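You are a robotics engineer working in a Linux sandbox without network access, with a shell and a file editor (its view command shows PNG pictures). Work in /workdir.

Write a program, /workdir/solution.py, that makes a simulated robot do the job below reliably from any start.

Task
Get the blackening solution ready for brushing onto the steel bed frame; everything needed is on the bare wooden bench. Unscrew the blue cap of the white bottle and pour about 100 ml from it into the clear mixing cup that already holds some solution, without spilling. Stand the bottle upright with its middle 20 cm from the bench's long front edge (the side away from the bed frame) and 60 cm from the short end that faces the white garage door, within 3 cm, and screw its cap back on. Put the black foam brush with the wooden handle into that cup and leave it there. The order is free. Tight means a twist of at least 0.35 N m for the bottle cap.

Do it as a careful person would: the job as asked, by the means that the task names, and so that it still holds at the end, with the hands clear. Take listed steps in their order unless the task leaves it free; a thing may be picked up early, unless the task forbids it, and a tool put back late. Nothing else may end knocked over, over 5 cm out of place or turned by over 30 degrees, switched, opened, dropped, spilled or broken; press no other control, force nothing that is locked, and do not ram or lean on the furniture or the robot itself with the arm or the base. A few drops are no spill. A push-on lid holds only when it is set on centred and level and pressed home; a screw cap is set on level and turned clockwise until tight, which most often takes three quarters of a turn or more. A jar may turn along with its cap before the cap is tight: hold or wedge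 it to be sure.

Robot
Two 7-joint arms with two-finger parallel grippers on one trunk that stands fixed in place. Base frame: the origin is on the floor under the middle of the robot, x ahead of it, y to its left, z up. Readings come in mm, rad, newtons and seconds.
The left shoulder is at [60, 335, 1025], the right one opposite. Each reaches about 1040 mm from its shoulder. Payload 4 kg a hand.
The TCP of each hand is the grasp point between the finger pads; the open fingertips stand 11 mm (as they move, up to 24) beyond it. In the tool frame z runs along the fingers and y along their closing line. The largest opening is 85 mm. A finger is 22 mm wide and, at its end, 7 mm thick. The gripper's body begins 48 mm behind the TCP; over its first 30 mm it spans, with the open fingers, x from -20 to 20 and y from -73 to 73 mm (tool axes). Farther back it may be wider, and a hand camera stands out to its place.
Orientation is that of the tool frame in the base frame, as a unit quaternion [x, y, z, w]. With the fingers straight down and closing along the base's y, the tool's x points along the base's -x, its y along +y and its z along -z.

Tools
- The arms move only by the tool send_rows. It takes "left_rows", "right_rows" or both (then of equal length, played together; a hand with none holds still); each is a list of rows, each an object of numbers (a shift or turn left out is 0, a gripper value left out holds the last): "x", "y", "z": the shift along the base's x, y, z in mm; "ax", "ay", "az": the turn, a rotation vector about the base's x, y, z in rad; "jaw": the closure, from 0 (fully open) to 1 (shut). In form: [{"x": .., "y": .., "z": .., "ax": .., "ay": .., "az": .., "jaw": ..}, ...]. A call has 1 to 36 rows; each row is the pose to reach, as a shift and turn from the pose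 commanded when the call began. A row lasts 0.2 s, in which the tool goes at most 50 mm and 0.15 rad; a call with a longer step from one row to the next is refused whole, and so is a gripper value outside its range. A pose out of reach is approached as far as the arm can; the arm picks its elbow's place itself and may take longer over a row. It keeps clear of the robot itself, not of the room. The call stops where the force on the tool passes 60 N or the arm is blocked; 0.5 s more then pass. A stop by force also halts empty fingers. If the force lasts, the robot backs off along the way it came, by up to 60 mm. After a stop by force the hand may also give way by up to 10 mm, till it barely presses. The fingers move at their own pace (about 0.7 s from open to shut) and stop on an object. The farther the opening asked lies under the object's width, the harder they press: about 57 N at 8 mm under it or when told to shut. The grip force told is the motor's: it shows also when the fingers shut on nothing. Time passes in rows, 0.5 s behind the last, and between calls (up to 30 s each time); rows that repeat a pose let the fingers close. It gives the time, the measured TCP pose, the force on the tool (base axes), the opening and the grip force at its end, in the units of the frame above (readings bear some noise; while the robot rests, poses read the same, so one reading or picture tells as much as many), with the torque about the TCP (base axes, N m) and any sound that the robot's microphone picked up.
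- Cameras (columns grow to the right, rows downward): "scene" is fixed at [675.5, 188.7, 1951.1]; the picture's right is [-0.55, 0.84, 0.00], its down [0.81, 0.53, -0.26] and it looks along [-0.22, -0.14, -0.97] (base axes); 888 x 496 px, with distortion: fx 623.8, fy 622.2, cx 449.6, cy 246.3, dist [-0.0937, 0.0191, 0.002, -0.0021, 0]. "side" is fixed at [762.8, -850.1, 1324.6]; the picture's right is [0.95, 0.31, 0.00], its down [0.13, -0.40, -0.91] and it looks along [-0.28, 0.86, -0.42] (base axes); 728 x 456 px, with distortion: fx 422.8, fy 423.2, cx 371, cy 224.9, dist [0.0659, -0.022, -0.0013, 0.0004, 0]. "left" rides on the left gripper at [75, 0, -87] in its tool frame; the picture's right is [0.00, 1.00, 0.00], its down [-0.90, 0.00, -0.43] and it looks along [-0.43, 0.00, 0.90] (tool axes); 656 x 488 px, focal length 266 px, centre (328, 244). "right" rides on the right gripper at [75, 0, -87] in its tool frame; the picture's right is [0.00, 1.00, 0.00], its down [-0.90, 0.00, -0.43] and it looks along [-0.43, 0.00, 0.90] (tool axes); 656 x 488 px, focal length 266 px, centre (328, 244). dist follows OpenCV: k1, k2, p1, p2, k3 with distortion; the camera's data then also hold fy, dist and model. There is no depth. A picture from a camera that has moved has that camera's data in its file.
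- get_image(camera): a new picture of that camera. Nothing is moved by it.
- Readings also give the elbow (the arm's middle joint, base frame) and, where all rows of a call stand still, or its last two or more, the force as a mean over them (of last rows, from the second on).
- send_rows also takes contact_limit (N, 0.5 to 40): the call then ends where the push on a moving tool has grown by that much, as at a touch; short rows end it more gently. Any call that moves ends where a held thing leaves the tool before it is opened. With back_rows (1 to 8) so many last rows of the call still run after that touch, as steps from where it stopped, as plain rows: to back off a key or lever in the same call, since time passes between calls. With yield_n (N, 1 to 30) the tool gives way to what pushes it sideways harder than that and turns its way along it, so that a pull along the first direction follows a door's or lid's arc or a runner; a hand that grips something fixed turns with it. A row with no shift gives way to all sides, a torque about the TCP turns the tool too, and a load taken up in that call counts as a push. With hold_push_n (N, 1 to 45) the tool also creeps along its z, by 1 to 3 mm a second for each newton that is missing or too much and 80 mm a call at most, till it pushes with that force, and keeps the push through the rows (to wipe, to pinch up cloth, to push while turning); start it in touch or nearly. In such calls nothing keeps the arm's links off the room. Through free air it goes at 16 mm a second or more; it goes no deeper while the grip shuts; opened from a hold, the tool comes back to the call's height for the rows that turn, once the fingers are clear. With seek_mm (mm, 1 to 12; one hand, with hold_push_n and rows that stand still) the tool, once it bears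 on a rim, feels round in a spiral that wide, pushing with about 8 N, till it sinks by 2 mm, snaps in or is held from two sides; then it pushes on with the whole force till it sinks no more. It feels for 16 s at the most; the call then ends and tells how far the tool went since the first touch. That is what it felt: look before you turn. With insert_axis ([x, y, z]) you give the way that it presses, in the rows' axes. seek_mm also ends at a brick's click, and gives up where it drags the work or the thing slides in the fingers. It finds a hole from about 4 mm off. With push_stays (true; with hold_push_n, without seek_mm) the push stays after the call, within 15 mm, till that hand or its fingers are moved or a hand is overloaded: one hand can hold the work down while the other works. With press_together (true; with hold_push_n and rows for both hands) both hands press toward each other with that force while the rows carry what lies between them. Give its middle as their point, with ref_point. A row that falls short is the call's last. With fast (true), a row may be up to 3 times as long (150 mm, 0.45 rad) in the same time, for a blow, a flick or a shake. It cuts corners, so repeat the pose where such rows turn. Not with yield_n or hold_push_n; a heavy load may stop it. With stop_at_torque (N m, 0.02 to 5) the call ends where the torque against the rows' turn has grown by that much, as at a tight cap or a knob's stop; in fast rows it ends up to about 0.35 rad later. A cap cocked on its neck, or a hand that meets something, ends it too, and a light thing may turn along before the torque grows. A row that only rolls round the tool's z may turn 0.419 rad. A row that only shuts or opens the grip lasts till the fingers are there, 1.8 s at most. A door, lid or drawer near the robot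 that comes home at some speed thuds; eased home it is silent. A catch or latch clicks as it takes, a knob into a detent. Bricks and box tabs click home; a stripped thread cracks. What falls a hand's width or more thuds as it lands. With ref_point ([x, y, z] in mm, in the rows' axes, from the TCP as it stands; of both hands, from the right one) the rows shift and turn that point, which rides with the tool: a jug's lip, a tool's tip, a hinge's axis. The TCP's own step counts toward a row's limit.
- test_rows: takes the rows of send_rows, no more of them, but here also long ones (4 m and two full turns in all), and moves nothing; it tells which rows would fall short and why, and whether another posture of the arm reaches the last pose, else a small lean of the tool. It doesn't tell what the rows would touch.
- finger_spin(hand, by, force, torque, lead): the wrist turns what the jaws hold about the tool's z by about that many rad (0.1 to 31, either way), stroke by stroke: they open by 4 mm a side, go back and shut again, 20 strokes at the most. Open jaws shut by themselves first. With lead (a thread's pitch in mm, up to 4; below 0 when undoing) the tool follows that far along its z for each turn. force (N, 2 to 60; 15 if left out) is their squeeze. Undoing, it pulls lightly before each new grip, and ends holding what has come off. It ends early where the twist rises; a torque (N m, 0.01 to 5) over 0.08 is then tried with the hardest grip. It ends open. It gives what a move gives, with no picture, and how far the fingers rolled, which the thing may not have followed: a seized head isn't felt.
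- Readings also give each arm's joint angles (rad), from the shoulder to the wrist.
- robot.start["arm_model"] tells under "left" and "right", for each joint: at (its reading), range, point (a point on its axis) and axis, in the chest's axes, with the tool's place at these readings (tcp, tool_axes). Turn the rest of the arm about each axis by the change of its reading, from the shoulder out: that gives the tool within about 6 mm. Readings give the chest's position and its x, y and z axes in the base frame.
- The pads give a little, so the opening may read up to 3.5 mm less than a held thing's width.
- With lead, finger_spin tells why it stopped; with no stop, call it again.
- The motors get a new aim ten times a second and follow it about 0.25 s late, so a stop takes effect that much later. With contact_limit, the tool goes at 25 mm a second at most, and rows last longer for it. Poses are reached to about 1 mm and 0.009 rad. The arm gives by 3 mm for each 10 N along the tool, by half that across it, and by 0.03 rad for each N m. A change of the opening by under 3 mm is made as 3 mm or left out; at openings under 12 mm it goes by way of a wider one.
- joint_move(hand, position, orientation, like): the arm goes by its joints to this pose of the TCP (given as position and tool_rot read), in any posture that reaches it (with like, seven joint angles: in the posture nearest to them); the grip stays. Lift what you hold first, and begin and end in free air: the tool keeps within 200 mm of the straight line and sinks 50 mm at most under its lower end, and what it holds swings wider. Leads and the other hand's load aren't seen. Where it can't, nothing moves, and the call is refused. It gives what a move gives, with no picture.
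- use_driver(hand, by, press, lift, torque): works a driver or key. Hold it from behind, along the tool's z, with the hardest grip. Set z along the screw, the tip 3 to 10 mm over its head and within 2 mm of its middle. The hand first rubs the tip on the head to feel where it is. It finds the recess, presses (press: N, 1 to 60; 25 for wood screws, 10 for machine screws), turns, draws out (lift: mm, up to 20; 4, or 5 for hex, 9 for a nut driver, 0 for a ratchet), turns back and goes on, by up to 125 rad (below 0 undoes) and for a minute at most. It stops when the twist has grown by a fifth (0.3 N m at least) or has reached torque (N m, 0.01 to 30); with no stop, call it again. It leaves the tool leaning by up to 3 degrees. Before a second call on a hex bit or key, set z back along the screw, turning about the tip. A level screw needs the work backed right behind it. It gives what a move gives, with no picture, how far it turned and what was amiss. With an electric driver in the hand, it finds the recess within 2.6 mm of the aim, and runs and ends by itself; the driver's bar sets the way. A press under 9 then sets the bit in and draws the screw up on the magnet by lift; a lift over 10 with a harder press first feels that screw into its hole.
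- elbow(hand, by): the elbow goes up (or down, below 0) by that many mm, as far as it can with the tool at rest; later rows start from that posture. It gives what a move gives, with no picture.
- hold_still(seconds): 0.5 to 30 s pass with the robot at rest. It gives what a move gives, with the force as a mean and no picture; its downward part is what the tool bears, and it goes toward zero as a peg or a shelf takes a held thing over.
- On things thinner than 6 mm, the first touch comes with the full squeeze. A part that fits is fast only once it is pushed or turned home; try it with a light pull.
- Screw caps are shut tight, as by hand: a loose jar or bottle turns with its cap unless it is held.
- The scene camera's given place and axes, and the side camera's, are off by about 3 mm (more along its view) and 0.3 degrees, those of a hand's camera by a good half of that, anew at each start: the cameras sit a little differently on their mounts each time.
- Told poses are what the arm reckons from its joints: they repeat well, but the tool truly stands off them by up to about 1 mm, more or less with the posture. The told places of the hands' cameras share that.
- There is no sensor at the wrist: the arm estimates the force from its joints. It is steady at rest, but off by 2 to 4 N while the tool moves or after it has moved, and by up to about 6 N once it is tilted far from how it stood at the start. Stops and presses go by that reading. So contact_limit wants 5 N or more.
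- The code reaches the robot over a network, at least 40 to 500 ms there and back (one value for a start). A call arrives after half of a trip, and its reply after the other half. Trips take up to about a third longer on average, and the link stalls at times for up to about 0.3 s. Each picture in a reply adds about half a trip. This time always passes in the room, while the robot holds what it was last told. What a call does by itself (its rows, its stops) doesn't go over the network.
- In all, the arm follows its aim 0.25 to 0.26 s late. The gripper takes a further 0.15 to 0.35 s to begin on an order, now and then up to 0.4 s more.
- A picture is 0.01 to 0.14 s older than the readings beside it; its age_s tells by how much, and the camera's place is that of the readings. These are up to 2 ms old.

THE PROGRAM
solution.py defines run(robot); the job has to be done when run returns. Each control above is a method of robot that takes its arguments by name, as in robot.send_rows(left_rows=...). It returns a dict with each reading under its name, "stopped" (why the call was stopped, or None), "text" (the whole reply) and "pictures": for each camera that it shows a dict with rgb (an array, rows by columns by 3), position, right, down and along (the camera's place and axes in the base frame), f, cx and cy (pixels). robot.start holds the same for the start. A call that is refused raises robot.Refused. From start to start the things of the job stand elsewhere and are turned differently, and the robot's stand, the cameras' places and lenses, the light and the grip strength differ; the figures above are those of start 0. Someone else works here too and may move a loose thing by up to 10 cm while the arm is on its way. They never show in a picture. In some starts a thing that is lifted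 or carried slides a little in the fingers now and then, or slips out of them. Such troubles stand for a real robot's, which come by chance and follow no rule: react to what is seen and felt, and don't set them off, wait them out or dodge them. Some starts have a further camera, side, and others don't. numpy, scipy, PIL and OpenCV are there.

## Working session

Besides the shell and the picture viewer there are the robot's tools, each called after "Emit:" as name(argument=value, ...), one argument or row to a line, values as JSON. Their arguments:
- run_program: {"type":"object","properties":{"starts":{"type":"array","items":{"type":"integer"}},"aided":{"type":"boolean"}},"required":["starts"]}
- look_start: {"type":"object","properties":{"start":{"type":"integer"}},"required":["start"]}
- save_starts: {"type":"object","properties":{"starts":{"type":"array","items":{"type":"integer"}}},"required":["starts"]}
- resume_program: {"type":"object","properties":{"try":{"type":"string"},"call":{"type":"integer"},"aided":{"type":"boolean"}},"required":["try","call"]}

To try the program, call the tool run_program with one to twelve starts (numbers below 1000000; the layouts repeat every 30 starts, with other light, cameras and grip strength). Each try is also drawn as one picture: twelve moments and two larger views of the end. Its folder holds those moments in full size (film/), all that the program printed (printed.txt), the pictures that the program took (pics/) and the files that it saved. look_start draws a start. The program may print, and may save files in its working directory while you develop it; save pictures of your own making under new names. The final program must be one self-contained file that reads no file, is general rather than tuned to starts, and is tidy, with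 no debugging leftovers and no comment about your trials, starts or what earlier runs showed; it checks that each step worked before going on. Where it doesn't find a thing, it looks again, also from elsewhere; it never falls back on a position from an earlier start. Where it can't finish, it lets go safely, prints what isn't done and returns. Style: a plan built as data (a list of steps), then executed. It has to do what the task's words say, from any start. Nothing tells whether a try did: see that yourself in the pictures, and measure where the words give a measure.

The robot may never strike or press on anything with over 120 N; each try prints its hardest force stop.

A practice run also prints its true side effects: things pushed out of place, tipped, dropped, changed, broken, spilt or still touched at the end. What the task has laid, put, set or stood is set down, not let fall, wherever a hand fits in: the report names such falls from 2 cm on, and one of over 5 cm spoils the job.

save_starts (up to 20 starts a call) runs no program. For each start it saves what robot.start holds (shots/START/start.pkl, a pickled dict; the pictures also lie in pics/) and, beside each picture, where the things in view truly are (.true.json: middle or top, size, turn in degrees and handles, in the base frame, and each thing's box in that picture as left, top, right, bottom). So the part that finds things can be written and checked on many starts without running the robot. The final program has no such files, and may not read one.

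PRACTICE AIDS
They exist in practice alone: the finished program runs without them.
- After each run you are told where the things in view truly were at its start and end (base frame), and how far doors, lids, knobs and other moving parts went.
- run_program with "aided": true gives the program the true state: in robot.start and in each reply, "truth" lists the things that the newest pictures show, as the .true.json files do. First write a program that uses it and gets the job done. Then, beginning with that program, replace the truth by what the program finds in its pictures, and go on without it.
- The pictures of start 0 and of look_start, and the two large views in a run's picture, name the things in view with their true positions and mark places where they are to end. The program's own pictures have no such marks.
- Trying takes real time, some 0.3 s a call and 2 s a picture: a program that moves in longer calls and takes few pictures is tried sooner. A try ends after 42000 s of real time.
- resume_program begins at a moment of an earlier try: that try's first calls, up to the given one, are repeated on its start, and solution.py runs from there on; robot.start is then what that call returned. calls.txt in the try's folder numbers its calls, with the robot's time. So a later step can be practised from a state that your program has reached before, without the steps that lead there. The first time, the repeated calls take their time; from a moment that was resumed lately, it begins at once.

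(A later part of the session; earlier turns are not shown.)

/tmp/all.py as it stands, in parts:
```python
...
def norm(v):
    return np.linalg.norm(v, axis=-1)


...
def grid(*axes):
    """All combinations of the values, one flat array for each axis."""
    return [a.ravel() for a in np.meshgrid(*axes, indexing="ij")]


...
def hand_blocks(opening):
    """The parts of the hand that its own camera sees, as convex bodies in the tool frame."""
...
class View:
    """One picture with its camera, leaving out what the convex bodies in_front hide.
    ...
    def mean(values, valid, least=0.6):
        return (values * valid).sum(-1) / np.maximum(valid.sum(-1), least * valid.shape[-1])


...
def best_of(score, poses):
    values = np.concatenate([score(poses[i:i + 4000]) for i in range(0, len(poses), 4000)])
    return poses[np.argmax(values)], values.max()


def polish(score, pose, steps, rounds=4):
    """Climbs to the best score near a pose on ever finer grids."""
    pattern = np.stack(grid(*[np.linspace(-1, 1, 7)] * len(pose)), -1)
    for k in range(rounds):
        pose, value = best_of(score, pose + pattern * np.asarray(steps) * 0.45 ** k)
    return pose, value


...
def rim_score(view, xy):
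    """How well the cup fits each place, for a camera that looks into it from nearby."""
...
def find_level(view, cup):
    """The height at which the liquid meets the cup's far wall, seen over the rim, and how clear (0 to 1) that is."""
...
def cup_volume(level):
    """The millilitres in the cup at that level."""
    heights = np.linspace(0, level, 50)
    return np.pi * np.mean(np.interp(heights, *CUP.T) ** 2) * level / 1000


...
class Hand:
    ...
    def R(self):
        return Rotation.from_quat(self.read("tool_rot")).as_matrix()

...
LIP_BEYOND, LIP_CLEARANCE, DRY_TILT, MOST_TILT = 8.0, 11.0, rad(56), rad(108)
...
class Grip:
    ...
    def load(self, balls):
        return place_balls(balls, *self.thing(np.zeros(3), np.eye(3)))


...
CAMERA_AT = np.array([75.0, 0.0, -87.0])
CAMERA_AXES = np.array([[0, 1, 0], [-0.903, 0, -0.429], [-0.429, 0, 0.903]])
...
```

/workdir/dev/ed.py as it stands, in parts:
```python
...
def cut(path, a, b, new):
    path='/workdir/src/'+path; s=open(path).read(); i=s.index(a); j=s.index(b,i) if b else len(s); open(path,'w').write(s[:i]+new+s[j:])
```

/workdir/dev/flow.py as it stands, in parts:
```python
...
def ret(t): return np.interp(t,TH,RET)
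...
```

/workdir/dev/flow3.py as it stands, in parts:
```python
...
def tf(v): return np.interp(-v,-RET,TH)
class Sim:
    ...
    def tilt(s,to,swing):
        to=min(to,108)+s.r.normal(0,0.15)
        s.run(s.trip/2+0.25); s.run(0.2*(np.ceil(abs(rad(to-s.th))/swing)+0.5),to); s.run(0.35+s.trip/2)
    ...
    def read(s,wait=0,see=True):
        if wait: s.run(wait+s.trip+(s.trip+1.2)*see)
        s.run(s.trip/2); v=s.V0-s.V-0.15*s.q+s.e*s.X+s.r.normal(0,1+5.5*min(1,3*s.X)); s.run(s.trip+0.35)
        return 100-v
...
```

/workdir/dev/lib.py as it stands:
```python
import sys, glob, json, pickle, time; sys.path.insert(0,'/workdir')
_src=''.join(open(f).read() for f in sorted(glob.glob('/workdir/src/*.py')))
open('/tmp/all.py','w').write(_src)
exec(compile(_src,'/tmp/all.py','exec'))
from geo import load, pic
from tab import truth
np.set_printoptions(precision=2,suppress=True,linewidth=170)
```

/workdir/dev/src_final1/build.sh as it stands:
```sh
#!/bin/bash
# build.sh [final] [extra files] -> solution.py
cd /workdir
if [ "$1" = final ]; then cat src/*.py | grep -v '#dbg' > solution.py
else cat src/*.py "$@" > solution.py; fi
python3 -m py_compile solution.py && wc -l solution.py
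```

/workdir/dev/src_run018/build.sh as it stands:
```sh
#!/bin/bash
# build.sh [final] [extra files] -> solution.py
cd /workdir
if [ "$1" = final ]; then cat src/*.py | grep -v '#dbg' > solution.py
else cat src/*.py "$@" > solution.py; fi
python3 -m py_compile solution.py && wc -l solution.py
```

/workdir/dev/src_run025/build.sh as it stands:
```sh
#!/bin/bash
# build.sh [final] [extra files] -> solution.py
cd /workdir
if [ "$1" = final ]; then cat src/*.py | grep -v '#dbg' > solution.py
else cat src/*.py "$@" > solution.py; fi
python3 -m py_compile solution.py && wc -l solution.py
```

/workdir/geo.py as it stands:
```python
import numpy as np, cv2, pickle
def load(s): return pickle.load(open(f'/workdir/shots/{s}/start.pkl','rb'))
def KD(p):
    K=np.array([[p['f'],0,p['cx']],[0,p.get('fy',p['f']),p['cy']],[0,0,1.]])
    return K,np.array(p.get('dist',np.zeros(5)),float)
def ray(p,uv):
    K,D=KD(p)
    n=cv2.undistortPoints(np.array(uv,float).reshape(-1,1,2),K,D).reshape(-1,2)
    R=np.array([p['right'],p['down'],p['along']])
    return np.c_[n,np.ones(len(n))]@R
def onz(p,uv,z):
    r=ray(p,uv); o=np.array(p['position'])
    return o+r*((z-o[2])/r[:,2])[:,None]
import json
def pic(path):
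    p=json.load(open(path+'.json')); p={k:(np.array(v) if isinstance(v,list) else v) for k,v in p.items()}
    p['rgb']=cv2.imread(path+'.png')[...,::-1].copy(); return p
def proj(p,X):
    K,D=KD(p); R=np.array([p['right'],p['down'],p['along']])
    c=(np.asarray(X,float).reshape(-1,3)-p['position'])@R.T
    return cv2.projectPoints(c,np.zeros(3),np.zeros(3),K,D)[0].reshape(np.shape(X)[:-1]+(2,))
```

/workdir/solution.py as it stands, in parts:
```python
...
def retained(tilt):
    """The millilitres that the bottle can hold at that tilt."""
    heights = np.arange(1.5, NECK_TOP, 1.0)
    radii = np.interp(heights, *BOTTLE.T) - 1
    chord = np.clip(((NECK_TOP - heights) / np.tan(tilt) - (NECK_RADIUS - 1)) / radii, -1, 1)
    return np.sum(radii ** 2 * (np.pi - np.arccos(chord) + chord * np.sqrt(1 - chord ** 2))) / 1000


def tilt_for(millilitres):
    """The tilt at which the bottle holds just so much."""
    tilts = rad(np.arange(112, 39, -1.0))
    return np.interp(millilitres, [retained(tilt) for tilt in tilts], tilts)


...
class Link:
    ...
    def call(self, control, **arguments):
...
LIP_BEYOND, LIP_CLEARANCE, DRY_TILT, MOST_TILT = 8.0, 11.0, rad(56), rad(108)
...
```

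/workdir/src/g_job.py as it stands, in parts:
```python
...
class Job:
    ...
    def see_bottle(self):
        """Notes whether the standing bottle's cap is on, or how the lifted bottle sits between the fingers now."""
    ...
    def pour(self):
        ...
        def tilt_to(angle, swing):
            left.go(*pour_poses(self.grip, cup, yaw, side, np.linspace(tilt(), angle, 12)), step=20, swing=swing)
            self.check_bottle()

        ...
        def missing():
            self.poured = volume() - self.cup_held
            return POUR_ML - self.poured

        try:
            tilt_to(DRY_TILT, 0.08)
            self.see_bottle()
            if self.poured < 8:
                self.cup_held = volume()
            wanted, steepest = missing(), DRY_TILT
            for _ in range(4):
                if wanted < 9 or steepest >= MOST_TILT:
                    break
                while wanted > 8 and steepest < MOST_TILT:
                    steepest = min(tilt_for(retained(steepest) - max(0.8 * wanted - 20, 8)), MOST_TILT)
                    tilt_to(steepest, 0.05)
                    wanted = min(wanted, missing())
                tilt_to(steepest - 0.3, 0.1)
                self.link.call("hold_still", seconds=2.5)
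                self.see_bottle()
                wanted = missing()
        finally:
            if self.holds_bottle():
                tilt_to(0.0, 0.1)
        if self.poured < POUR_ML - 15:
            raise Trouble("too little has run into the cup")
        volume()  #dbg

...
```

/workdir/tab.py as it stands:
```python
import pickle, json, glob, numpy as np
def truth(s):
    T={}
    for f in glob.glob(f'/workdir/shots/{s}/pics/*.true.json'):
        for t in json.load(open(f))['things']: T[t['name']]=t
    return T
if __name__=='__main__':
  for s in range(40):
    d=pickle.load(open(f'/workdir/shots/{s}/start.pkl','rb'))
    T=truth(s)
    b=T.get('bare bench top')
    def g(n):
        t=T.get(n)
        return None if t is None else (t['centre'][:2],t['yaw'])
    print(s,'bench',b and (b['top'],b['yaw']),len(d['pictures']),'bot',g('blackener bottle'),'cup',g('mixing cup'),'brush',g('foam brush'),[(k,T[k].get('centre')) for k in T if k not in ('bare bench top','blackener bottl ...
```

View /workdir/pics/wet029.png

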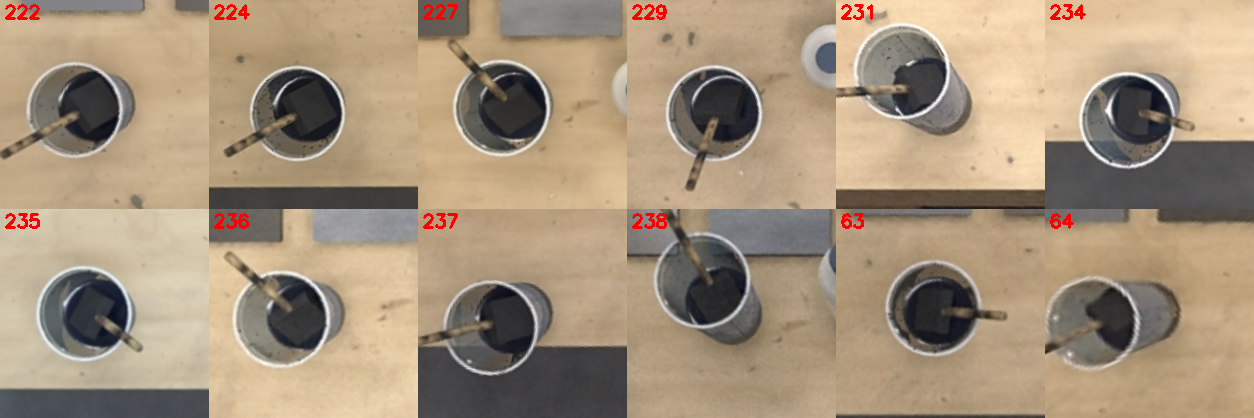

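```bash
cd /workdir/dev && cat flow.py | head -60; sed -n 1,40p flow2.py
```

```text
import sys; sys.path.insert(0,'/workdir/dev')
from lib import *
import re, os
from scipy.optimize import least_squares
TH=np.arange(0.5,115,0.25); RET=np.array([retained(rad(t)) for t in TH])
def ret(t): return np.interp(t,TH,RET)
def series(d):
    rows=[tuple(map(float,m)) for m in re.findall(r't ([\d.]+) tilt ([\d.]+) holds (\d+) level [\d.]+ clear [\d.]+ cup [\d.]+ ml (-?\d+)',open(d+'/notes.txt').read())][1:]
    calls=[(float(l.split()[1]),l.split()[3]) for l in open(d+'/calls.txt') if l.strip() and l.split()[0].isdigit()]
    knots=[(rows[0][0]-1,rows[0][1])]; obs=[]; prev=rows[0]
    for r in rows[1:]:
        k=min(range(len(calls)),key=lambda i:abs(calls[i][0]-r[0])+(calls[i][1]=='get_image')*9)
        pics=[]; j=k+1
        while calls[j][1]=='get_image': pics.append(calls[j][0]); j+=1
        tp=pics[1] if calls[k][1]=='hold_still' else pics[0]
        half=min(pics[0]-calls[k][0],0.6)/2
        if abs(r[1]-prev[1])>0.4:
            j=k
            while calls[j][1]!='send_rows': j-=1
            end=calls[j][0]-0.5-half/1.5+0.25
            d_=abs(rad(r[1]-prev[1])); swing=0.1 if r[1]<prev[1] else (0.006 if calls[k][1]=='hold_still' else 0.05)
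            dur=0.2*(np.ceil(d_/swing)+1)+(1.0 if calls[j-1][1]=='send_rows' else 0)
            knots+=[(end-dur,prev[1]),(end,r[1])]
        obs.append((tp-half-0.07,r[3],r[1]<prev[1]-5)); prev=r
        if obs[-1][2]: break
    return np.array(knots),np.array(obs,float)
def simulate(knots,V0,P,t1,dt=0.05):
    k,p,s,e,tau=P
    t=np.arange(knots[0,0],t1+1,dt); R=150+s*(ret(np.interp(t,*knots.T))-150)
    V=np.array(V0,float); X=0*V; out=[];ex=[];qs=[]
    for r in R:
        q=10*k*(np.maximum(V-r,0)/50)**p; V=V-q*dt; X=X+dt*(q/(q+2)-X)/tau
        out.append(V0-V); ex.append(e*X); qs.append(q)
    return t,np.array(out),np.array(ex),np.array(qs)
if __name__=='__main__':
    D=[(os.path.basename(d),)+series(d) for run in sys.argv[1:] for d in sorted(glob.glob(f'/workdir/runs/{run}_start*'))]
    Vs=np.arange(150,380,2.0)
    def fit(P,show=False):
        res=[]
        for name,kn,ob in D:
            t,po,ex,q=simulate(kn,Vs,P,ob[-1,0]); i=np.searchsorted(t,ob[:,0]-0.15)
            pred=po[i]+ex[i]*(1-ob[:,2:]); w=np.where(ob[:,2]>0,2.5,1)[:,None]
            r=(pred-ob[:,1:2])*w; c=(r**2).sum(0); b=np.clip(np.argmin(c),1,len(c)-2)
            f=0.5*(c[b-1]-c[b+1])/(c[b-1]-2*c[b]+c[b+1]); rr=r[:,b]+f*(r[:,b+1]-r[:,b-1])/2
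            res+=list(rr)
            if show:
                m=(pred[:,b]>1)|(ob[:,1]>3)
                print(name,'V0 %.0f'%Vs[b],' '.join('%d/%d'%(o,p_) for o,p_ in zip(ob[m,1],pred[m,b])),'| qmax %.0f'%q[:,b].max())
        return np.array(res)
    s=least_squares(fit,[1,1.5,1,10,1.0],diff_step=0.02,bounds=([0,0.5,0.5,0,0.1],[9,4,1.5,30,9]),max_nfev=15)
    r=fit(s.x,True); print(s.x, np.sqrt(np.mean(r[np.abs(r)>0.6]**2)))
import sys; sys.path.insert(0,'/workdir/dev')
from flow import *
D=[(os.path.basename(d),)+series(d) for run in ('017','023','025') for d in sorted(glob.glob(f'/workdir/runs/{run}_start*'))]
Vs=np.arange(150,480,2.0)
def fit(P,out=None):
    res=[]
    for name,kn,ob in D:
        t,po,ex,q=simulate(kn,Vs,P,ob[-1,0],0.1); i=np.searchsorted(t,ob[:,0]-0.15)
        pred=po[i]+ex[i]*(1-ob[:,2:]); w=np.where(ob[:,2]>0,2.5,1)[:,None]
        r=(pred-ob[:,1:2])*w; c=(r**2).sum(0); b=np.clip(np.argmin(c),1,len(c)-2)
        f=0.5*(c[b-1]-c[b+1])/(c[b-1]-2*c[b]+c[b+1]); res+=list(r[:,b]+f*(r[:,b+1]-r[:,b-1])/2)
        if out is not None: out.append(Vs[b])
    return np.array(res)
for p,k0 in ((1.0,0.7),(1.5,0.5),(2.5,0.2),(4.0,0.02)):
    s=least_squares(lambda x:fit([np.exp(x[0]),p,*x[1:]]),[np.log(k0),1.1,15,1.0],diff_step=0.03,bounds=([-9,0.5,0,0.15],[3,1.6,30,9]),max_nfev=12)
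    P=[np.exp(s.x[0]),p,*s.x[1:]]; V=[]; r=fit(P,V)
    print('P',[round(float(x),4) for x in P],'ss %.0f'%(r@r),'V0',min(V),max(V),flush=True)
```

```bash
cd /workdir && grep -h "tilt .* holds" runs/029_start227/notes.txt runs/029_start234/notes.txt runs/029_start236/notes.txt | cut -c1-100
```

```text
t 154.9 tilt 55.4 holds 504 level 22.17 clear 0.59 cup 0.73 ml 108
t 154.9 tilt 55.4 holds 504 level 22.18 clear 0.59 cup 0.73 ml 0
t 158.5 tilt 69.5 holds 441 level 22.06 clear 0.60 cup 0.77 ml -1
t 159.9 tilt 74.9 holds 383 level 22.03 clear 0.61 cup 0.79 ml -1
t 162.1 tilt 78.8 holds 325 level 21.94 clear 0.61 cup 0.78 ml -1
t 163.5 tilt 82.8 holds 259 level 21.82 clear 0.62 cup 0.83 ml -2
t 165.0 tilt 86.4 holds 200 level 21.92 clear 0.62 cup 0.85 ml -1
t 166.4 tilt 89.7 holds 146 level 22.93 clear 0.50 cup 0.86 ml 4
t 167.8 tilt 93.9 holds 86 level 27.30 clear 0.42 cup 0.86 ml 27
t 169.2 tilt 96.8 holds 50 level 37.03 clear 0.43 cup 0.85 ml 78
t 170.5 tilt 98.0 holds 38 level 42.21 clear 0.39 cup 0.86 ml 107
t 175.4 tilt 80.7 holds 294 level 44.13 clear 0.55 cup 0.80 ml 117
t 180.7 tilt 0.4 holds 531 level 44.00 clear 0.57 cup 0.81 ml 117
t 159.4 tilt 55.8 holds 503 level 23.63 clear 0.61 cup 0.68 ml 116
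t 159.4 tilt 55.8 holds 503 level 23.58 clear 0.61 cup 0.68 ml -0
t 162.9 tilt 69.4 holds 441 level 23.46 clear 0.61 cup 0.67 ml -1
t 165.4 tilt 75.0 holds 383 level 23.42 clear 0.62 cup 0.66 ml -1
t 166.9 tilt 78.8 holds 324 level 23.31 clear 0.63 cup 0.67 ml -2
t 168.3 tilt 83.0 holds 256 level 27.65 clear 0.51 cup 0.72 ml 21
t 169.7 tilt 84.7 holds 227 level 28.00 clear 0.48 cup 0.69 ml 23
t 171.2 tilt 88.2 holds 171 level 31.94 clear 0.44 cup 0.70 ml 43
t 172.5 tilt 89.3 holds 153 level 36.26 clear 0.43 cup 0.73 ml 67
t 173.8 tilt 90.0 holds 141 level 40.42 clear 0.45 cup 0.74 ml 89
t 175.1 tilt 90.6 holds 133 level 43.03 clear 0.41 cup 0.74 ml 104
t 180.1 tilt 73.1 holds 407 level 40.25 clear 0.56 cup 0.67 ml 88
t 183.8 tilt 90.9 holds 128 level 45.79 clear 0.41 cup 0.73 ml 119
t 188.8 tilt 74.1 holds 395 level 42.24 clear 0.53 cup 0.68 ml 99
t 193.9 tilt 0.3 holds 531 level 42.36 clear 0.54 cup 0.74 ml 100
t 145.5 tilt 55.4 holds 504 level 23.71 clear 0.57 cup 0.71 ml 116
t 145.5 tilt 55.4 holds 504 level 23.66 clear 0.57 cup 0.71 ml -0
t 149.5 tilt 69.6 holds 440 level 23.56 clear 0.58 cup 0.76 ml -1
t 151.2 tilt 75.1 holds 381 level 23.64 clear 0.59 cup 0.78 ml -0
t 152.9 tilt 78.8 holds 324 level 23.53 clear 0.60 cup 0.78 ml -1
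t 154.6 tilt 82.7 holds 261 level 24.83 clear 0.50 cup 0.79 ml 6
t 156.3 tilt 85.8 holds 209 level 26.73 clear 0.48 cup 0.81 ml 16
t 158.0 tilt 89.0 holds 157 level 38.12 clear 0.41 cup 0.84 ml 76
t 159.5 tilt 89.5 holds 149 level 40.40 clear 0.44 cup 0.84 ml 89
t 161.0 tilt 89.6 holds 149 level 44.64 clear 0.45 cup 0.84 ml 112
t 166.1 tilt 73.2 holds 405 level 43.86 clear 0.50 cup 0.78 ml 108
t 171.4 tilt 0.5 holds 531 level 43.76 clear 0.53 cup 0.80 ml 108
```

```bash
cd /workdir/dev && cat > flow7.py <<'EOF'
import sys; sys.path.insert(0,'/workdir/dev')
from flow3 import *
def ctl(g,b,least,stop,again,rate):
    def f(s):
        w=100; base=s.th
        for k in range(4):
            if w<again: break
            while s.th<105:
                base=min(tf(ret(base)-max(g*w-b,least)),108); s.tilt(base,0.05); w0=w; w=min(w,s.read())
                if w-rate*(w0-w)<stop: break
            s.tilt(base-17,0.1); w=s.read(2.5)
            if not hasattr(s,'first'): s.first=s.V0-s.V
            else: s.tops+=1
    return f
def ev(a,N=60):
    S=[Sim(i+1000*m+int(e+100)*7919,m,e) for m in range(3) for i in range(N) for e in (-40,0)]
    for s in S: ctl(*a)(s)
    v=np.array([s.V0-s.V for s in S]); c=np.array([s.cling for s in S]); f=np.array([s.first for s in S]); n=np.array([s.tops for s in S]); t=n>0
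    print('%-36s first %3.0f±%4.1f final %3.0f±%4.1f [%3.0f %3.0f] >115 %4.1f%% >120 %4.1f%% | top %2.0f%% x%.1f -> %3.0f±%2.0f | cling %4.1f p95 %4.1f'%(a,f.mean(),f.std(),v.mean(),v.std(),v.min(),v.max(),100*np.mean(v>115),100*np.mean(v>120),100*t.mean(),n[t].mean(),v[t].mean(),v[t].std(),c.mean(),np.percentile(c,95)),flush=True)
for a in [(0.8,20,8,8,9,0),(0.8,20,8,12,9,0),(0.8,20,8,16,9,0),(0.8,20,8,20,9,0),(0.8,20,8,8,9,0.15),(0.8,20,8,4,9,0.3),(0.8,24,8,12,9,0),(0.8,24,6,12,9,0),(0.8,24,4,12,9,0),(0.8,24,4,8,9,0),(0.8,28,4,8,9,0),(0.75,20,4,10,9,0),(0.8,24,4,8,9,0.15),(0.8,24,0,10,9,0)]: ev(a)
EOF
timeout 560 python3 flow7.py
```

```text
(0.8, 20, 8, 8, 9, 0)                first  99± 8.5 final 102± 6.5 [ 90 123] >115  2.8% >120  0.8% | top 19% x1.0 -> 105± 4 | cling  3.7 p95  9.9
(0.8, 20, 8, 12, 9, 0)               first  96± 8.9 final 102± 6.3 [ 90 120] >115  1.4% >120  0.3% | top 31% x1.0 -> 104± 5 | cling  3.7 p95  9.9
(0.8, 20, 8, 16, 9, 0)               first  93± 8.7 final 101± 6.1 [ 90 116] >115  0.3% >120  0.0% | top 46% x1.0 -> 104± 5 | cling  3.7 p95  9.9
(0.8, 20, 8, 20, 9, 0)               first  90± 9.1 final 101± 6.0 [ 89 116] >115  0.3% >120  0.0% | top 57% x1.0 -> 103± 5 | cling  3.7 p95 10.2
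(0.8, 20, 8, 8, 9, 0.15)             first  96± 9.1 final 102± 6.4 [ 90 121] >115  1.9% >120  0.6% | top 33% x1.0 -> 105± 5 | cling  3.7 p95  9.9
(0.8, 20, 8, 4, 9, 0.3)              first  95± 9.5 final 102± 6.4 [ 90 121] >115  1.9% >120  0.6% | top 34% x1.0 -> 105± 5 | cling  3.7 p95 10.2
(0.8, 24, 8, 12, 9, 0)               first  93± 8.1 final  99± 5.3 [ 89 117] >115  0.6% >120  0.0% | top 40% x1.0 -> 102± 4 | cling  4.1 p95 12.4
(0.8, 24, 6, 12, 9, 0)               first  92± 8.0 final  99± 4.9 [ 90 116] >115  0.3% >120  0.0% | top 46% x1.0 -> 100± 4 | cling  4.1 p95 12.7
(0.8, 24, 4, 12, 9, 0)               first  91± 7.8 final  98± 4.7 [ 89 115] >115  0.6% >120  0.0% | top 50% x1.1 ->  99± 4 | cling  4.2 p95 12.9
(0.8, 24, 4, 8, 9, 0)                first  94± 7.7 final  99± 5.1 [ 89 115] >115  0.6% >120  0.0% | top 35% x1.0 -> 100± 4 | cling  4.2 p95 12.9
(0.8, 28, 4, 8, 9, 0)                first  92± 7.3 final  98± 4.3 [ 88 123] >115  0.3% >120  0.3% | top 42% x1.1 ->  99± 4 | cling  5.2 p95 18.2
(0.75, 20, 4, 10, 9, 0)              first  93± 8.0 final  99± 5.2 [ 90 114] >115  0.0% >120  0.0% | top 42% x1.0 -> 100± 4 | cling  4.2 p95 12.3
(0.8, 24, 4, 8, 9, 0.15)             first  91± 8.3 final  99± 5.0 [ 89 115] >115  0.6% >120  0.0% | top 48% x1.1 -> 100± 4 | cling  4.2 p95 12.9
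(0.8, 24, 0, 10, 9, 0)               first  91± 7.3 final  97± 4.2 [ 89 113] >115  0.0% >120  0.0% | top 51% x1.1 ->  98± 4 | cling  4.4 p95 13.8
```

```bash
cd /workdir && python3 - <<'EOF'
import sys; sys.path.insert(0,'dev')
from ed import *
cut('g_job.py','            for _ in range(4):\n                if wanted < 9 or steepest','        finally:','''            while wanted > 9 and steepest < MOST_TILT:
                steepest = min(tilt_for(retained(steepest) - max(0.8 * wanted - 20, 6)), MOST_TILT)
                tilt_to(steepest, 0.05)
                wanted = min(wanted, missing())
                if wanted < 14 or steepest >= MOST_TILT:
                    tilt_to(steepest - 0.3, 0.1)
                    self.link.call("hold_still", seconds=2.5)
                    self.see_bottle()
                    wanted = missing()
''')
EOF
cd dev && sed -i 's/^for a in .*/for a in [(0.8,20,6,14,9,0),(0.8,20,6,16,9,0),(0.8,22,6,14,9,0)]: ev(a,120)/' flow7.py && timeout 500 python3 flow7.py; cd ..; src/build.sh final; grep -n "note(\|NOTES\|#dbg" solution.py; python3 -m pyflakes solution.py 2>&1 | head; awk 'length>125' solution.py | wc -l; sed -n '/def pour(self)/,/the brush$/p' solution.py; sed -n '/def pinch_brush/,/def see_brush/p' solution.py
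```

```text
(0.8, 20, 6, 14, 9, 0)               first  93± 8.6 final 100± 5.7 [ 89 119] >115  0.6% >120  0.0% | top 40% x1.0 -> 103± 5 | cling  3.8 p95 10.0
(0.8, 20, 6, 16, 9, 0)               first  92± 8.5 final 100± 5.5 [ 89 116] >115  0.3% >120  0.0% | top 47% x1.0 -> 102± 5 | cling  3.8 p95 10.0
(0.8, 22, 6, 14, 9, 0)               first  93± 8.4 final 100± 5.0 [ 90 115] >115  0.0% >120  0.0% | top 42% x1.0 -> 101± 4 | cling  3.9 p95 11.2
2229 solution.py
python3.13: No module named pyflakes
0
    def pour(self):
        """Tilts on by a part of what is missing, with no pause, since a thin stream clings to the bottle.

        The last word has the level at rest.
        """
        yaw, side = self.stand_by_cup()
        left, cup = self.left, self.room.cup

        def tilt():
            return np.arccos(min(self.grip.thing(left.p, left.R)[1][2, 2], 1.0))

        def tilt_to(angle, swing):
            left.go(*pour_poses(self.grip, cup, yaw, side, np.linspace(tilt(), angle, 12)), step=20, swing=swing)
            self.check_bottle()

        def volume():
            view = self.watch()
            if rim_score(view, cup) < 0.3:
                raise Trouble("the cup is no longer under the bottle")
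            return cup_volume(find_level(view, cup)[0])

        def missing():
            self.poured = volume() - self.cup_held
            return POUR_ML - self.poured

        try:
            tilt_to(DRY_TILT, 0.08)
            self.see_bottle()
            if self.poured < 8:
                self.cup_held = volume()
            wanted, steepest = missing(), DRY_TILT
            while wanted > 9 and steepest < MOST_TILT:
                steepest = min(tilt_for(retained(steepest) - max(0.8 * wanted - 20, 6)), MOST_TILT)
                tilt_to(steepest, 0.05)
                wanted = min(wanted, missing())
                if wanted < 14 or steepest >= MOST_TILT:
                    tilt_to(steepest - 0.3, 0.1)
                    self.link.call("hold_still", seconds=2.5)
                    self.see_bottle()
                    wanted = missing()
        finally:
            if self.holds_bottle():
                tilt_to(0.0, 0.1)
        if self.poured < POUR_ML - 15:
            raise Trouble("too little has run into the cup")

    # ------------------------------------------------------------ the brush
    def pinch_brush(self, hand, grip):
        """Closes the fingertips on the handle of the lying brush. Gives the pose in which that lay."""
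        (p, R), opening = grip.tool(*level(self.room.brush)), best_opening(hand, grip, self.room.brush)[1]
        hand.grip(opening)
        hand.travel(way_in(p, R)[0], R)
        view, offsets = hand.view(), np.arange(-20, 21, 2.0)
        pose, value = find_near(lambda b: near_brush_score(view, b), self.room.brush, offsets, offsets, offsets[::2] / 130)
        if value < 0.34:
            raise Trouble("the brush is not under the hand")
        self.room.brush, (p, R) = pose, grip.tool(*level(pose))
        hand.go(way_in(p, R)[1:3], R, step=15)
        if hand.touch(p, force=8, step=2.5):
            hand.go(hand.p + 1.5 * UP)
        view, offsets = hand.view(), np.arange(-8, 9, 2.0)
        value = find_near(lambda b: np.maximum(near_brush_score(view, b), handle_score(view, b)),
                          pose, offsets, offsets, (-0.03, 0, 0.03))[1]
        if value > 0.2 and not belies_brush(view, pose):
            hand.grip(0)
            if self.holds_brush(hand):
                self.hold_brush(hand, grip)
                return pose
            hand.grip(max(opening, hand.width + 12))
        hand.go(way_in(p, R)[0], step=20)
        raise Trouble("the brush's handle was not between the fingers")

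    def see_brush(self, grip):
```

View /workdir/pics/caps.png

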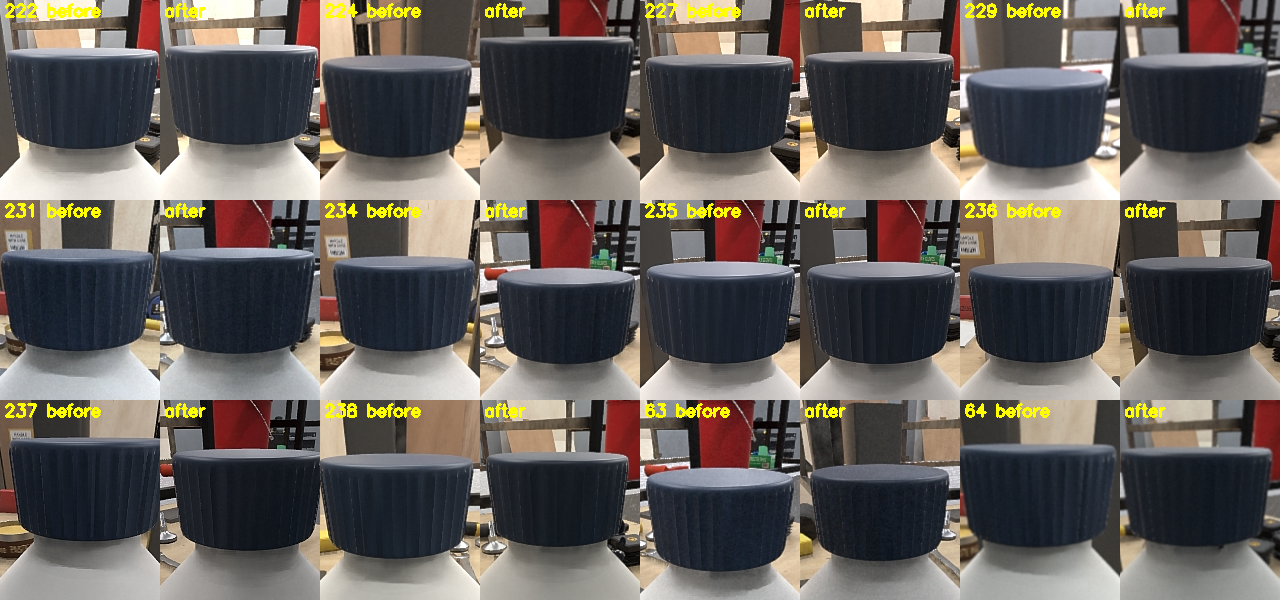

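```bash
cd /workdir && cp solution.py dev/solution_final2.py && rm -rf dev/src_final2 && cp -r src dev/src_final2
```

```text
(no output)
```

Emit:
run_program(
  starts=[239,240,241,242,243,244,245,246,247,248,249,250],
)

```text
start 239: the program ran to its end; ended at 445 s after 196 calls; force stops 0; side effects: none; picture: runs/030_start239/film.png
truly, at the start (base frame, mm): blackener bottle middle [673.0, 23.0, 884.0], turned -178.0 degrees; mixing cup middle [729.0, 310.0, 862.0], turned 166.0 degrees; bare bench top top [955.0, -115.0, 800.0], turned -90.0 degrees; foam brush middle [591.0, -343.0, 808.0], turned -103.0 degrees; bottle cap middle [673.0, 23.0, 963.0], turned -178.0 degrees
truly, at the end (base frame, mm): blackener bottle middle [750.0, -56.0, 884.0], turned -164.0 degrees; mixing cup middle [729.0, 310.0, 862.0], turned 166.0 degrees; bare bench top top [955.0, -115.0, 800.0], turned -90.0 degrees; foam brush middle [739.0, 288.0, 905.0], turned 120.0 degrees
truly, parts that move: degreaser spray trigger turns from 0 (shut) to 20 (open) degrees: -0 at the start, -0 to -0 on the way, -0 at the end
Poured about 105 ml.

start 240: the program ran to its end; ended at 482 s after 183 calls; force stops 0; side effects: none; picture: runs/030_start240/film.png
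truly, at the start (base frame, mm): blackener bottle middle [602.0, -19.0, 884.0], turned -2.0 degrees; mixing cup middle [563.0, 337.0, 862.0], turned -122.0 degrees; bare bench top top [855.0, -115.0, 800.0], turned -90.0 degrees; foam brush middle [607.0, -312.0, 808.0], turned -143.0 degrees; bottle cap middle [602.0, -19.0, 963.0], turned -2.0 degrees; levelling foot middle [816.0, -120.0, 1017.0], turned -90.0 degrees; hammer-in insert middle [816.0, -120.0, 991.0], turned -90.0 degrees
truly, at the end (base frame, mm): blackener bottle middle [660.0, -52.0, 884.0], turned -55.0 degrees; mixing cup middle [563.0, 337.0, 862.0], turned -122.0 degrees; bare bench top top [855.0, -115.0, 800.0], turned -90.0 degrees; foam brush middle [562.0, 362.0, 902.0], turned -86.0 degrees
truly, parts that move: degreaser spray trigger turns from 0 (shut) to 20 (open) degrees: -0 at the start, -0 to -0 on the way, -0 at the end
Poured about 94 ml.

start 241: the program ran to its end; ended at 393 s after 177 calls; force stops 0; side effects: none; picture: runs/030_start241/film.png
truly, at the start (base frame, mm): blackener bottle middle [666.0, -140.0, 884.0], turned -5.0 degrees; mixing cup middle [607.0, 358.0, 862.0], turned -92.0 degrees; bare bench top top [855.0, -65.0, 800.0], turned -90.0 degrees; foam brush middle [606.0, -284.0, 808.0], turned -8.0 degrees; bottle cap middle [666.0, -140.0, 963.0], turned -5.0 degrees; levelling foot middle [817.0, -70.0, 1017.0], turned -90.0 degrees; hammer-in insert middle [817.0, -70.0, 991.0], turned -90.0 degrees
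truly, at the end (base frame, mm): blackener bottle middle [655.0, -1.0, 884.0], turned -30.0 degrees; mixing cup middle [607.0, 358.0, 862.0], turned -92.0 degrees; bare bench top top [855.0, -65.0, 800.0], turned -90.0 degrees; foam brush middle [617.0, 335.0, 906.0], turned 117.0 degrees
Poured about 111 ml.

start 242: the program ran to its end; ended at 499 s after 234 calls; force stops 0; side effects: none; picture: runs/030_start242/film.png
truly, at the start (base frame, mm): blackener bottle middle [727.0, -157.0, 884.0], turned -87.0 degrees; mixing cup middle [597.0, 124.0, 862.0], turned -174.0 degrees; bare bench top top [905.0, -115.0, 800.0], turned -90.0 degrees; foam brush middle [704.0, -305.0, 808.0], turned 60.0 degrees; bottle cap middle [727.0, -157.0, 963.0], turned -87.0 degrees
truly, at the end (base frame, mm): blackener bottle middle [704.0, -57.0, 884.0], turned -51.0 degrees; mixing cup middle [597.0, 124.0, 862.0], turned -175.0 degrees; bare bench top top [905.0, -115.0, 800.0], turned -90.0 degrees; foam brush middle [613.0, 141.0, 904.0], turned -135.0 degrees
Trying to put the brush into the cup: the brush's handle was not between the fingers.
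Trying to put the brush into the cup: the left hand did not get there (stopped in row 5 (left hand): the held thing left the tool; the commanded pose is now the measured one).
Poured about 95 ml.

start 243: the program ran to its end; ended at 454 s after 200 calls; force stops 0; side effects: none; picture: runs/030_start243/film.png
truly, at the start (base frame, mm): blackener bottle middle [677.0, -25.0, 884.0], turned -90.0 degrees; mixing cup middle [682.0, 354.0, 862.0], turned 3.0 degrees; bare bench top top [955.0, -165.0, 800.0], turned -90.0 degrees; foam brush middle [716.0, -264.0, 808.0], turned -112.0 degrees; bottle cap middle [677.0, -25.0, 963.0], turned -90.0 degrees
truly, at the end (base frame, mm): blackener bottle middle [749.0, -98.0, 884.0], turned -48.0 degrees; mixing cup middle [682.0, 354.0, 862.0], turned 3.0 degrees; bare bench top top [955.0, -165.0, 800.0], turned -90.0 degrees; foam brush middle [674.0, 332.0, 905.0], turned 68.0 degrees
truly, parts that move: degreaser spray trigger turns from 0 (shut) to 20 (open) degrees: -0 at the start, -0 to -0 on the way, -0 at the end
Poured about 101 ml.

start 244: the program ran to its end; ended at 443 s after 193 calls; force stops 0; side effects: none; picture: runs/030_start244/film.png
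truly, at the start (base frame, mm): blackener bottle middle [691.0, 119.0, 884.0], turned 88.0 degrees; mixing cup middle [696.0, 340.0, 862.0], turned -150.0 degrees; bare bench top top [955.0, -115.0, 800.0], turned -90.0 degrees; foam brush middle [727.0, -449.0, 808.0], turned -133.0 degrees; bottle cap middle [691.0, 119.0, 963.0], turned 88.0 degrees
truly, at the end (base frame, mm): blackener bottle middle [752.0, -55.0, 884.0], turned 42.0 degrees; mixing cup middle [696.0, 340.0, 862.0], turned -150.0 degrees; bare bench top top [955.0, -115.0, 800.0], turned -90.0 degrees; foam brush middle [698.0, 316.0, 906.0], turned 95.0 degrees
truly, parts that move: degreaser spray trigger turns from 0 (shut) to 20 (open) degrees: -0 at the start, -0 to -0 on the way, -0 at the end
Trying to put the brush into the cup: the brush is not in the hand.
Poured about 118 ml.

start 245: the program ran to its end; ended at 429 s after 191 calls; force stops 0; side effects: none; picture: runs/030_start245/film.png
truly, at the start (base frame, mm): blackener bottle middle [641.0, 5.0, 884.0], turned -160.0 degrees; mixing cup middle [762.0, 239.0, 862.0], turned -39.0 degrees; bare bench top top [955.0, -115.0, 800.0], turned -90.0 degrees; foam brush middle [671.0, -344.0, 808.0], turned 69.0 degrees; bottle cap middle [641.0, 5.0, 963.0], turned -160.0 degrees
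truly, at the end (base frame, mm): blackener bottle middle [754.0, -48.0, 884.0], turned -108.0 degrees; mixing cup middle [762.0, 239.0, 862.0], turned -39.0 degrees; bare bench top top [955.0, -115.0, 800.0], turned -90.0 degrees; foam brush middle [779.0, 255.0, 904.0], turned -132.0 degrees
truly, parts that move: degreaser spray trigger turns from 0 (shut) to 20 (open) degrees: -0 at the start, -0 to -0 on the way, -0 at the end
Poured about 93 ml.

start 246: the program ran to its end; ended at 445 s after 195 calls; force stops 0; side effects: none; picture: runs/030_start246/film.png
truly, at the start (base frame, mm): blackener bottle middle [638.0, 238.0, 884.0], turned 80.0 degrees; mixing cup middle [630.0, 407.0, 862.0], turned 125.0 degrees; bare bench top top [905.0, -115.0, 800.0], turned -90.0 degrees; foam brush middle [556.0, -417.0, 808.0], turned 98.0 degrees; bottle cap middle [638.0, 238.0, 963.0], turned 80.0 degrees
truly, at the end (base frame, mm): blackener bottle middle [704.0, -55.0, 884.0], turned 6.0 degrees; mixing cup middle [630.0, 407.0, 862.0], turned 125.0 degrees; bare bench top top [905.0, -115.0, 800.0], turned -90.0 degrees; foam brush middle [612.0, 425.0, 904.0], turned -40.0 degrees
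truly, parts that move: degreaser spray trigger turns from 0 (shut) to 20 (open) degrees: -0 at the start, -0 to -0 on the way, -0 at the end
Poured about 106 ml.

start 247: the program ran to its end; ended at 477 s after 191 calls; force stops 0; side effects: none; picture: runs/030_start247/film.png
truly, at the start (base frame, mm): blackener bottle middle [585.0, -82.0, 884.0], turned 21.0 degrees; mixing cup middle [554.0, 115.0, 862.0], turned -10.0 degrees; bare bench top top [905.0, -115.0, 800.0], turned -90.0 degrees; foam brush middle [692.0, -272.0, 808.0], turned -133.0 degrees; bottle cap middle [585.0, -82.0, 963.0], turned 21.0 degrees
truly, at the end (base frame, mm): blackener bottle middle [706.0, -48.0, 884.0], turned 30.0 degrees; mixing cup middle [554.0, 115.0, 862.0], turned -10.0 degrees; bare bench top top [905.0, -115.0, 800.0], turned -90.0 degrees; foam brush middle [558.0, 92.0, 904.0], turned 98.0 degrees
Poured about 91 ml.

start 248: the program ran to its end; ended at 457 s after 195 calls; force stops 0; side effects: none; picture: runs/030_start248/film.png
truly, at the start (base frame, mm): blackener bottle middle [759.0, 84.0, 884.0], turned 29.0 degrees; mixing cup middle [631.0, 342.0, 862.0], turned 82.0 degrees; bare bench top top [955.0, -115.0, 800.0], turned -90.0 degrees; foam brush middle [797.0, -263.0, 808.0], turned -116.0 degrees; bottle cap middle [759.0, 84.0, 963.0], turned 29.0 degrees
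truly, at the end (base frame, mm): blackener bottle middle [754.0, -51.0, 884.0], turned 17.0 degrees; mixing cup middle [631.0, 342.0, 862.0], turned 82.0 degrees; bare bench top top [955.0, -115.0, 800.0], turned -90.0 degrees; foam brush middle [635.0, 318.0, 905.0], turned 103.0 degrees
Poured about 99 ml.

start 249: the program ran to its end; ended at 445 s after 183 calls; force stops 0; side effects: none; picture: runs/030_start249/film.png
truly, at the start (base frame, mm): blackener bottle middle [568.0, -116.0, 884.0], turned 117.0 degrees; mixing cup middle [641.0, 52.0, 862.0], turned 28.0 degrees; bare bench top top [905.0, -165.0, 800.0], turned -90.0 degrees; foam brush middle [631.0, -527.0, 808.0], turned 171.0 degrees; bottle cap middle [568.0, -116.0, 963.0], turned 117.0 degrees
truly, at the end (base frame, mm): blackener bottle middle [717.0, -107.0, 884.0], turned 149.0 degrees; mixing cup middle [641.0, 52.0, 862.0], turned 28.0 degrees; bare bench top top [905.0, -165.0, 800.0], turned -90.0 degrees; foam brush middle [647.0, 27.0, 908.0], turned 100.0 degrees
Poured about 127 ml.

start 250: the program ran to its end; ended at 457 s after 192 calls; force stops 0; side effects: none; picture: runs/030_start250/film.png
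truly, at the start (base frame, mm): blackener bottle middle [696.0, -2.0, 884.0], turned 18.0 degrees; mixing cup middle [651.0, 238.0, 862.0], turned 132.0 degrees; bare bench top top [905.0, -115.0, 800.0], turned -90.0 degrees; foam brush middle [668.0, -248.0, 808.0], turned 170.0 degrees; bottle cap middle [696.0, -2.0, 963.0], turned 18.0 degrees
truly, at the end (base frame, mm): blackener bottle middle [708.0, -55.0, 884.0], turned -19.0 degrees; mixing cup middle [651.0, 238.0, 862.0], turned 132.0 degrees; bare bench top top [905.0, -115.0, 800.0], turned -90.0 degrees; foam brush middle [634.0, 222.0, 905.0], turned 42.0 degrees
truly, parts that move: degreaser spray trigger turns from 0 (shut) to 20 (open) degrees: -0 at the start, -0 to -0 on the way, -0 at the end
Poured about 105 ml.
```

```bash
cd /workdir; cat > dev/replay.py <<'EOF'
"""replay.py RUN..: level readings of the pour, from the saved pictures (no bottle mask)"""
import sys; sys.path.insert(0,'/workdir/dev')
from lib import *
import os
def L(p):
    j=json.load(open(p[:-3]+'json')); j['rgb']=cv2.imread(p)[...,::-1].copy(); return j
def tool(j):
    A=np.array([j['right'],j['down'],j['along']]); R=A.T@CAMERA_AXES
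    return np.array(j['position'])-R@CAMERA_AT,R
def pour_pics(d):
    calls=[(float(l.split()[1]),l.split()[3]) for l in open(d+'/calls.txt') if l.strip() and l.split()[0].isdigit()]
    pics=sorted(p for p in glob.glob(d+'/pics/*.png') if not os.path.basename(p).startswith('000'))
    idx=[i for i,c in enumerate(calls) if c[1]=='get_image']
    holds=[i for i,c in enumerate(calls) if c[1]=='hold_still']
    rp=[(i,p) for i,p in zip(idx,pics) if 'right' in os.path.basename(p)]
    last=[p for i,p in rp if i>holds[-1]][0]; pos=np.array(json.load(open(last[:-3]+'json'))['position'])
    return [(i,calls[i][0],calls[i-2][1]=='hold_still',p) for i,p in rp if norm(np.array(json.load(open(p[:-3]+'json'))['position'])-pos)<1]
def V(p):
    j=L(p); tp,R=tool(j); return View(j,[tp+b@R.T for b in hand_blocks(52)])
def cup_of(v):
    p=v.origin; g=np.stack(grid(np.arange(-200,201,3.),np.arange(-200,201,3.)),-1)+p[:2]
    xy,_=best_of(lambda x:rim_score(v,x),g); return polish(lambda x:rim_score(v,x),xy,(4,4))[0]
if __name__=='__main__':
  for run in sys.argv[1:]:
    for d in sorted(glob.glob(f'/workdir/runs/{run}*' if 'start' in run else f'/workdir/runs/{run}_start*')):
        P=pour_pics(d); cup=cup_of(V(P[0][3])); vols=[cup_volume(find_level(V(p),cup)[0]) for *_,p in P]
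        held=vols[1]; w=100; st=DRY_TILT; out=[]
        for (i,t,rest,p),v in list(zip(P,vols))[3:]:
            m=100-(v-held)
            if rest: w=m; out.append('REST %.0f |'%(v-held))
            else:
                st=tilt_for(retained(st)-max(0.8*w-20,6)); w=min(w,m)
                if retained(st)<340: out.append('[%s]%.1fs %d:%.0f'%(os.path.basename(p)[:3],t-P[3][1],retained(st),v-held))
        print(os.path.basename(d)[9:],'held %.0f'%held,' '.join(out),flush=True)
EOF
python3 dev/replay.py 030
```

```text
239 held 106 [085]3.3s 322:-1 [087]4.9s 262:-1 [089]6.4s 202:16 [091]8.0s 155:25 [094]9.4s 115:55 [096]10.7s 99:78 [098]12.1s 93:101 REST 105 |
240 held 115 [072]4.3s 322:-1 [074]6.9s 262:17 [076]9.2s 216:19 [078]11.3s 171:22 [081]13.2s 129:67 [083]15.3s 123:100 REST 94 |
241 held 119 [084]3.3s 322:-1 [086]4.9s 262:-1 [089]6.4s 202:0 [091]8.0s 142:18 [093]9.5s 97:49 [095]10.9s 76:75 [097]12.2s 70:95 REST 111 |
242 held 113 [081]2.8s 322:-1 [083]4.1s 262:18 [085]5.6s 216:27 [087]6.7s 178:49 [089]7.8s 157:50 [091]8.9s 137:85 [094]10.0s 131:93 REST 95 |
243 held 122 [084]3.3s 323:1 [086]4.9s 264:2 [089]6.5s 205:1 [091]8.2s 147:17 [093]9.7s 100:44 [095]11.1s 75:73 [097]12.5s 69:90 REST 89 | [104]21.2s 63:111 REST 101 |
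244 held 130 [083]3.0s 323:1 [085]4.5s 264:5 [087]5.9s 208:12 [089]7.4s 157:39 [092]8.6s 128:80 [094]9.8s 122:106 REST 118 |
245 held 112 [084]2.9s 322:-0 [086]4.3s 262:-0 [088]5.7s 202:7 [090]7.1s 148:29 [093]8.4s 111:58 [095]9.6s 97:87 REST 93 |
246 held 115 [085]3.2s 323:-1 [087]4.7s 263:7 [090]6.2s 209:13 [092]7.7s 160:66 [094]9.0s 152:80 [096]10.2s 146:110 REST 106 |
247 held 110 [071]3.8s 323:-2 [074]5.6s 263:-1 [076]7.4s 203:-1 [078]9.2s 143:45 [080]10.8s 119:74 [082]12.4s 113:97 REST 80 | [089]21.6s 107:111 REST 91 |
248 held 117 [084]3.0s 322:-1 [086]4.6s 262:-1 [088]6.1s 202:11 [090]7.6s 151:18 [093]9.2s 105:48 [095]10.5s 84:80 [097]11.9s 78:102 REST 99 |
249 held 108 [072]3.7s 322:-3 [074]5.6s 262:-3 [076]7.5s 202:-1 [079]9.2s 142:3 [081]11.0s 84:6 [083]12.8s 29:120 REST 126 |
250 held 115 [083]3.5s 322:-0 [085]5.2s 262:-1 [087]6.9s 202:12 [090]8.6s 152:43 [092]10.0s 126:85 [094]11.5s 120:101 REST 105 |
```

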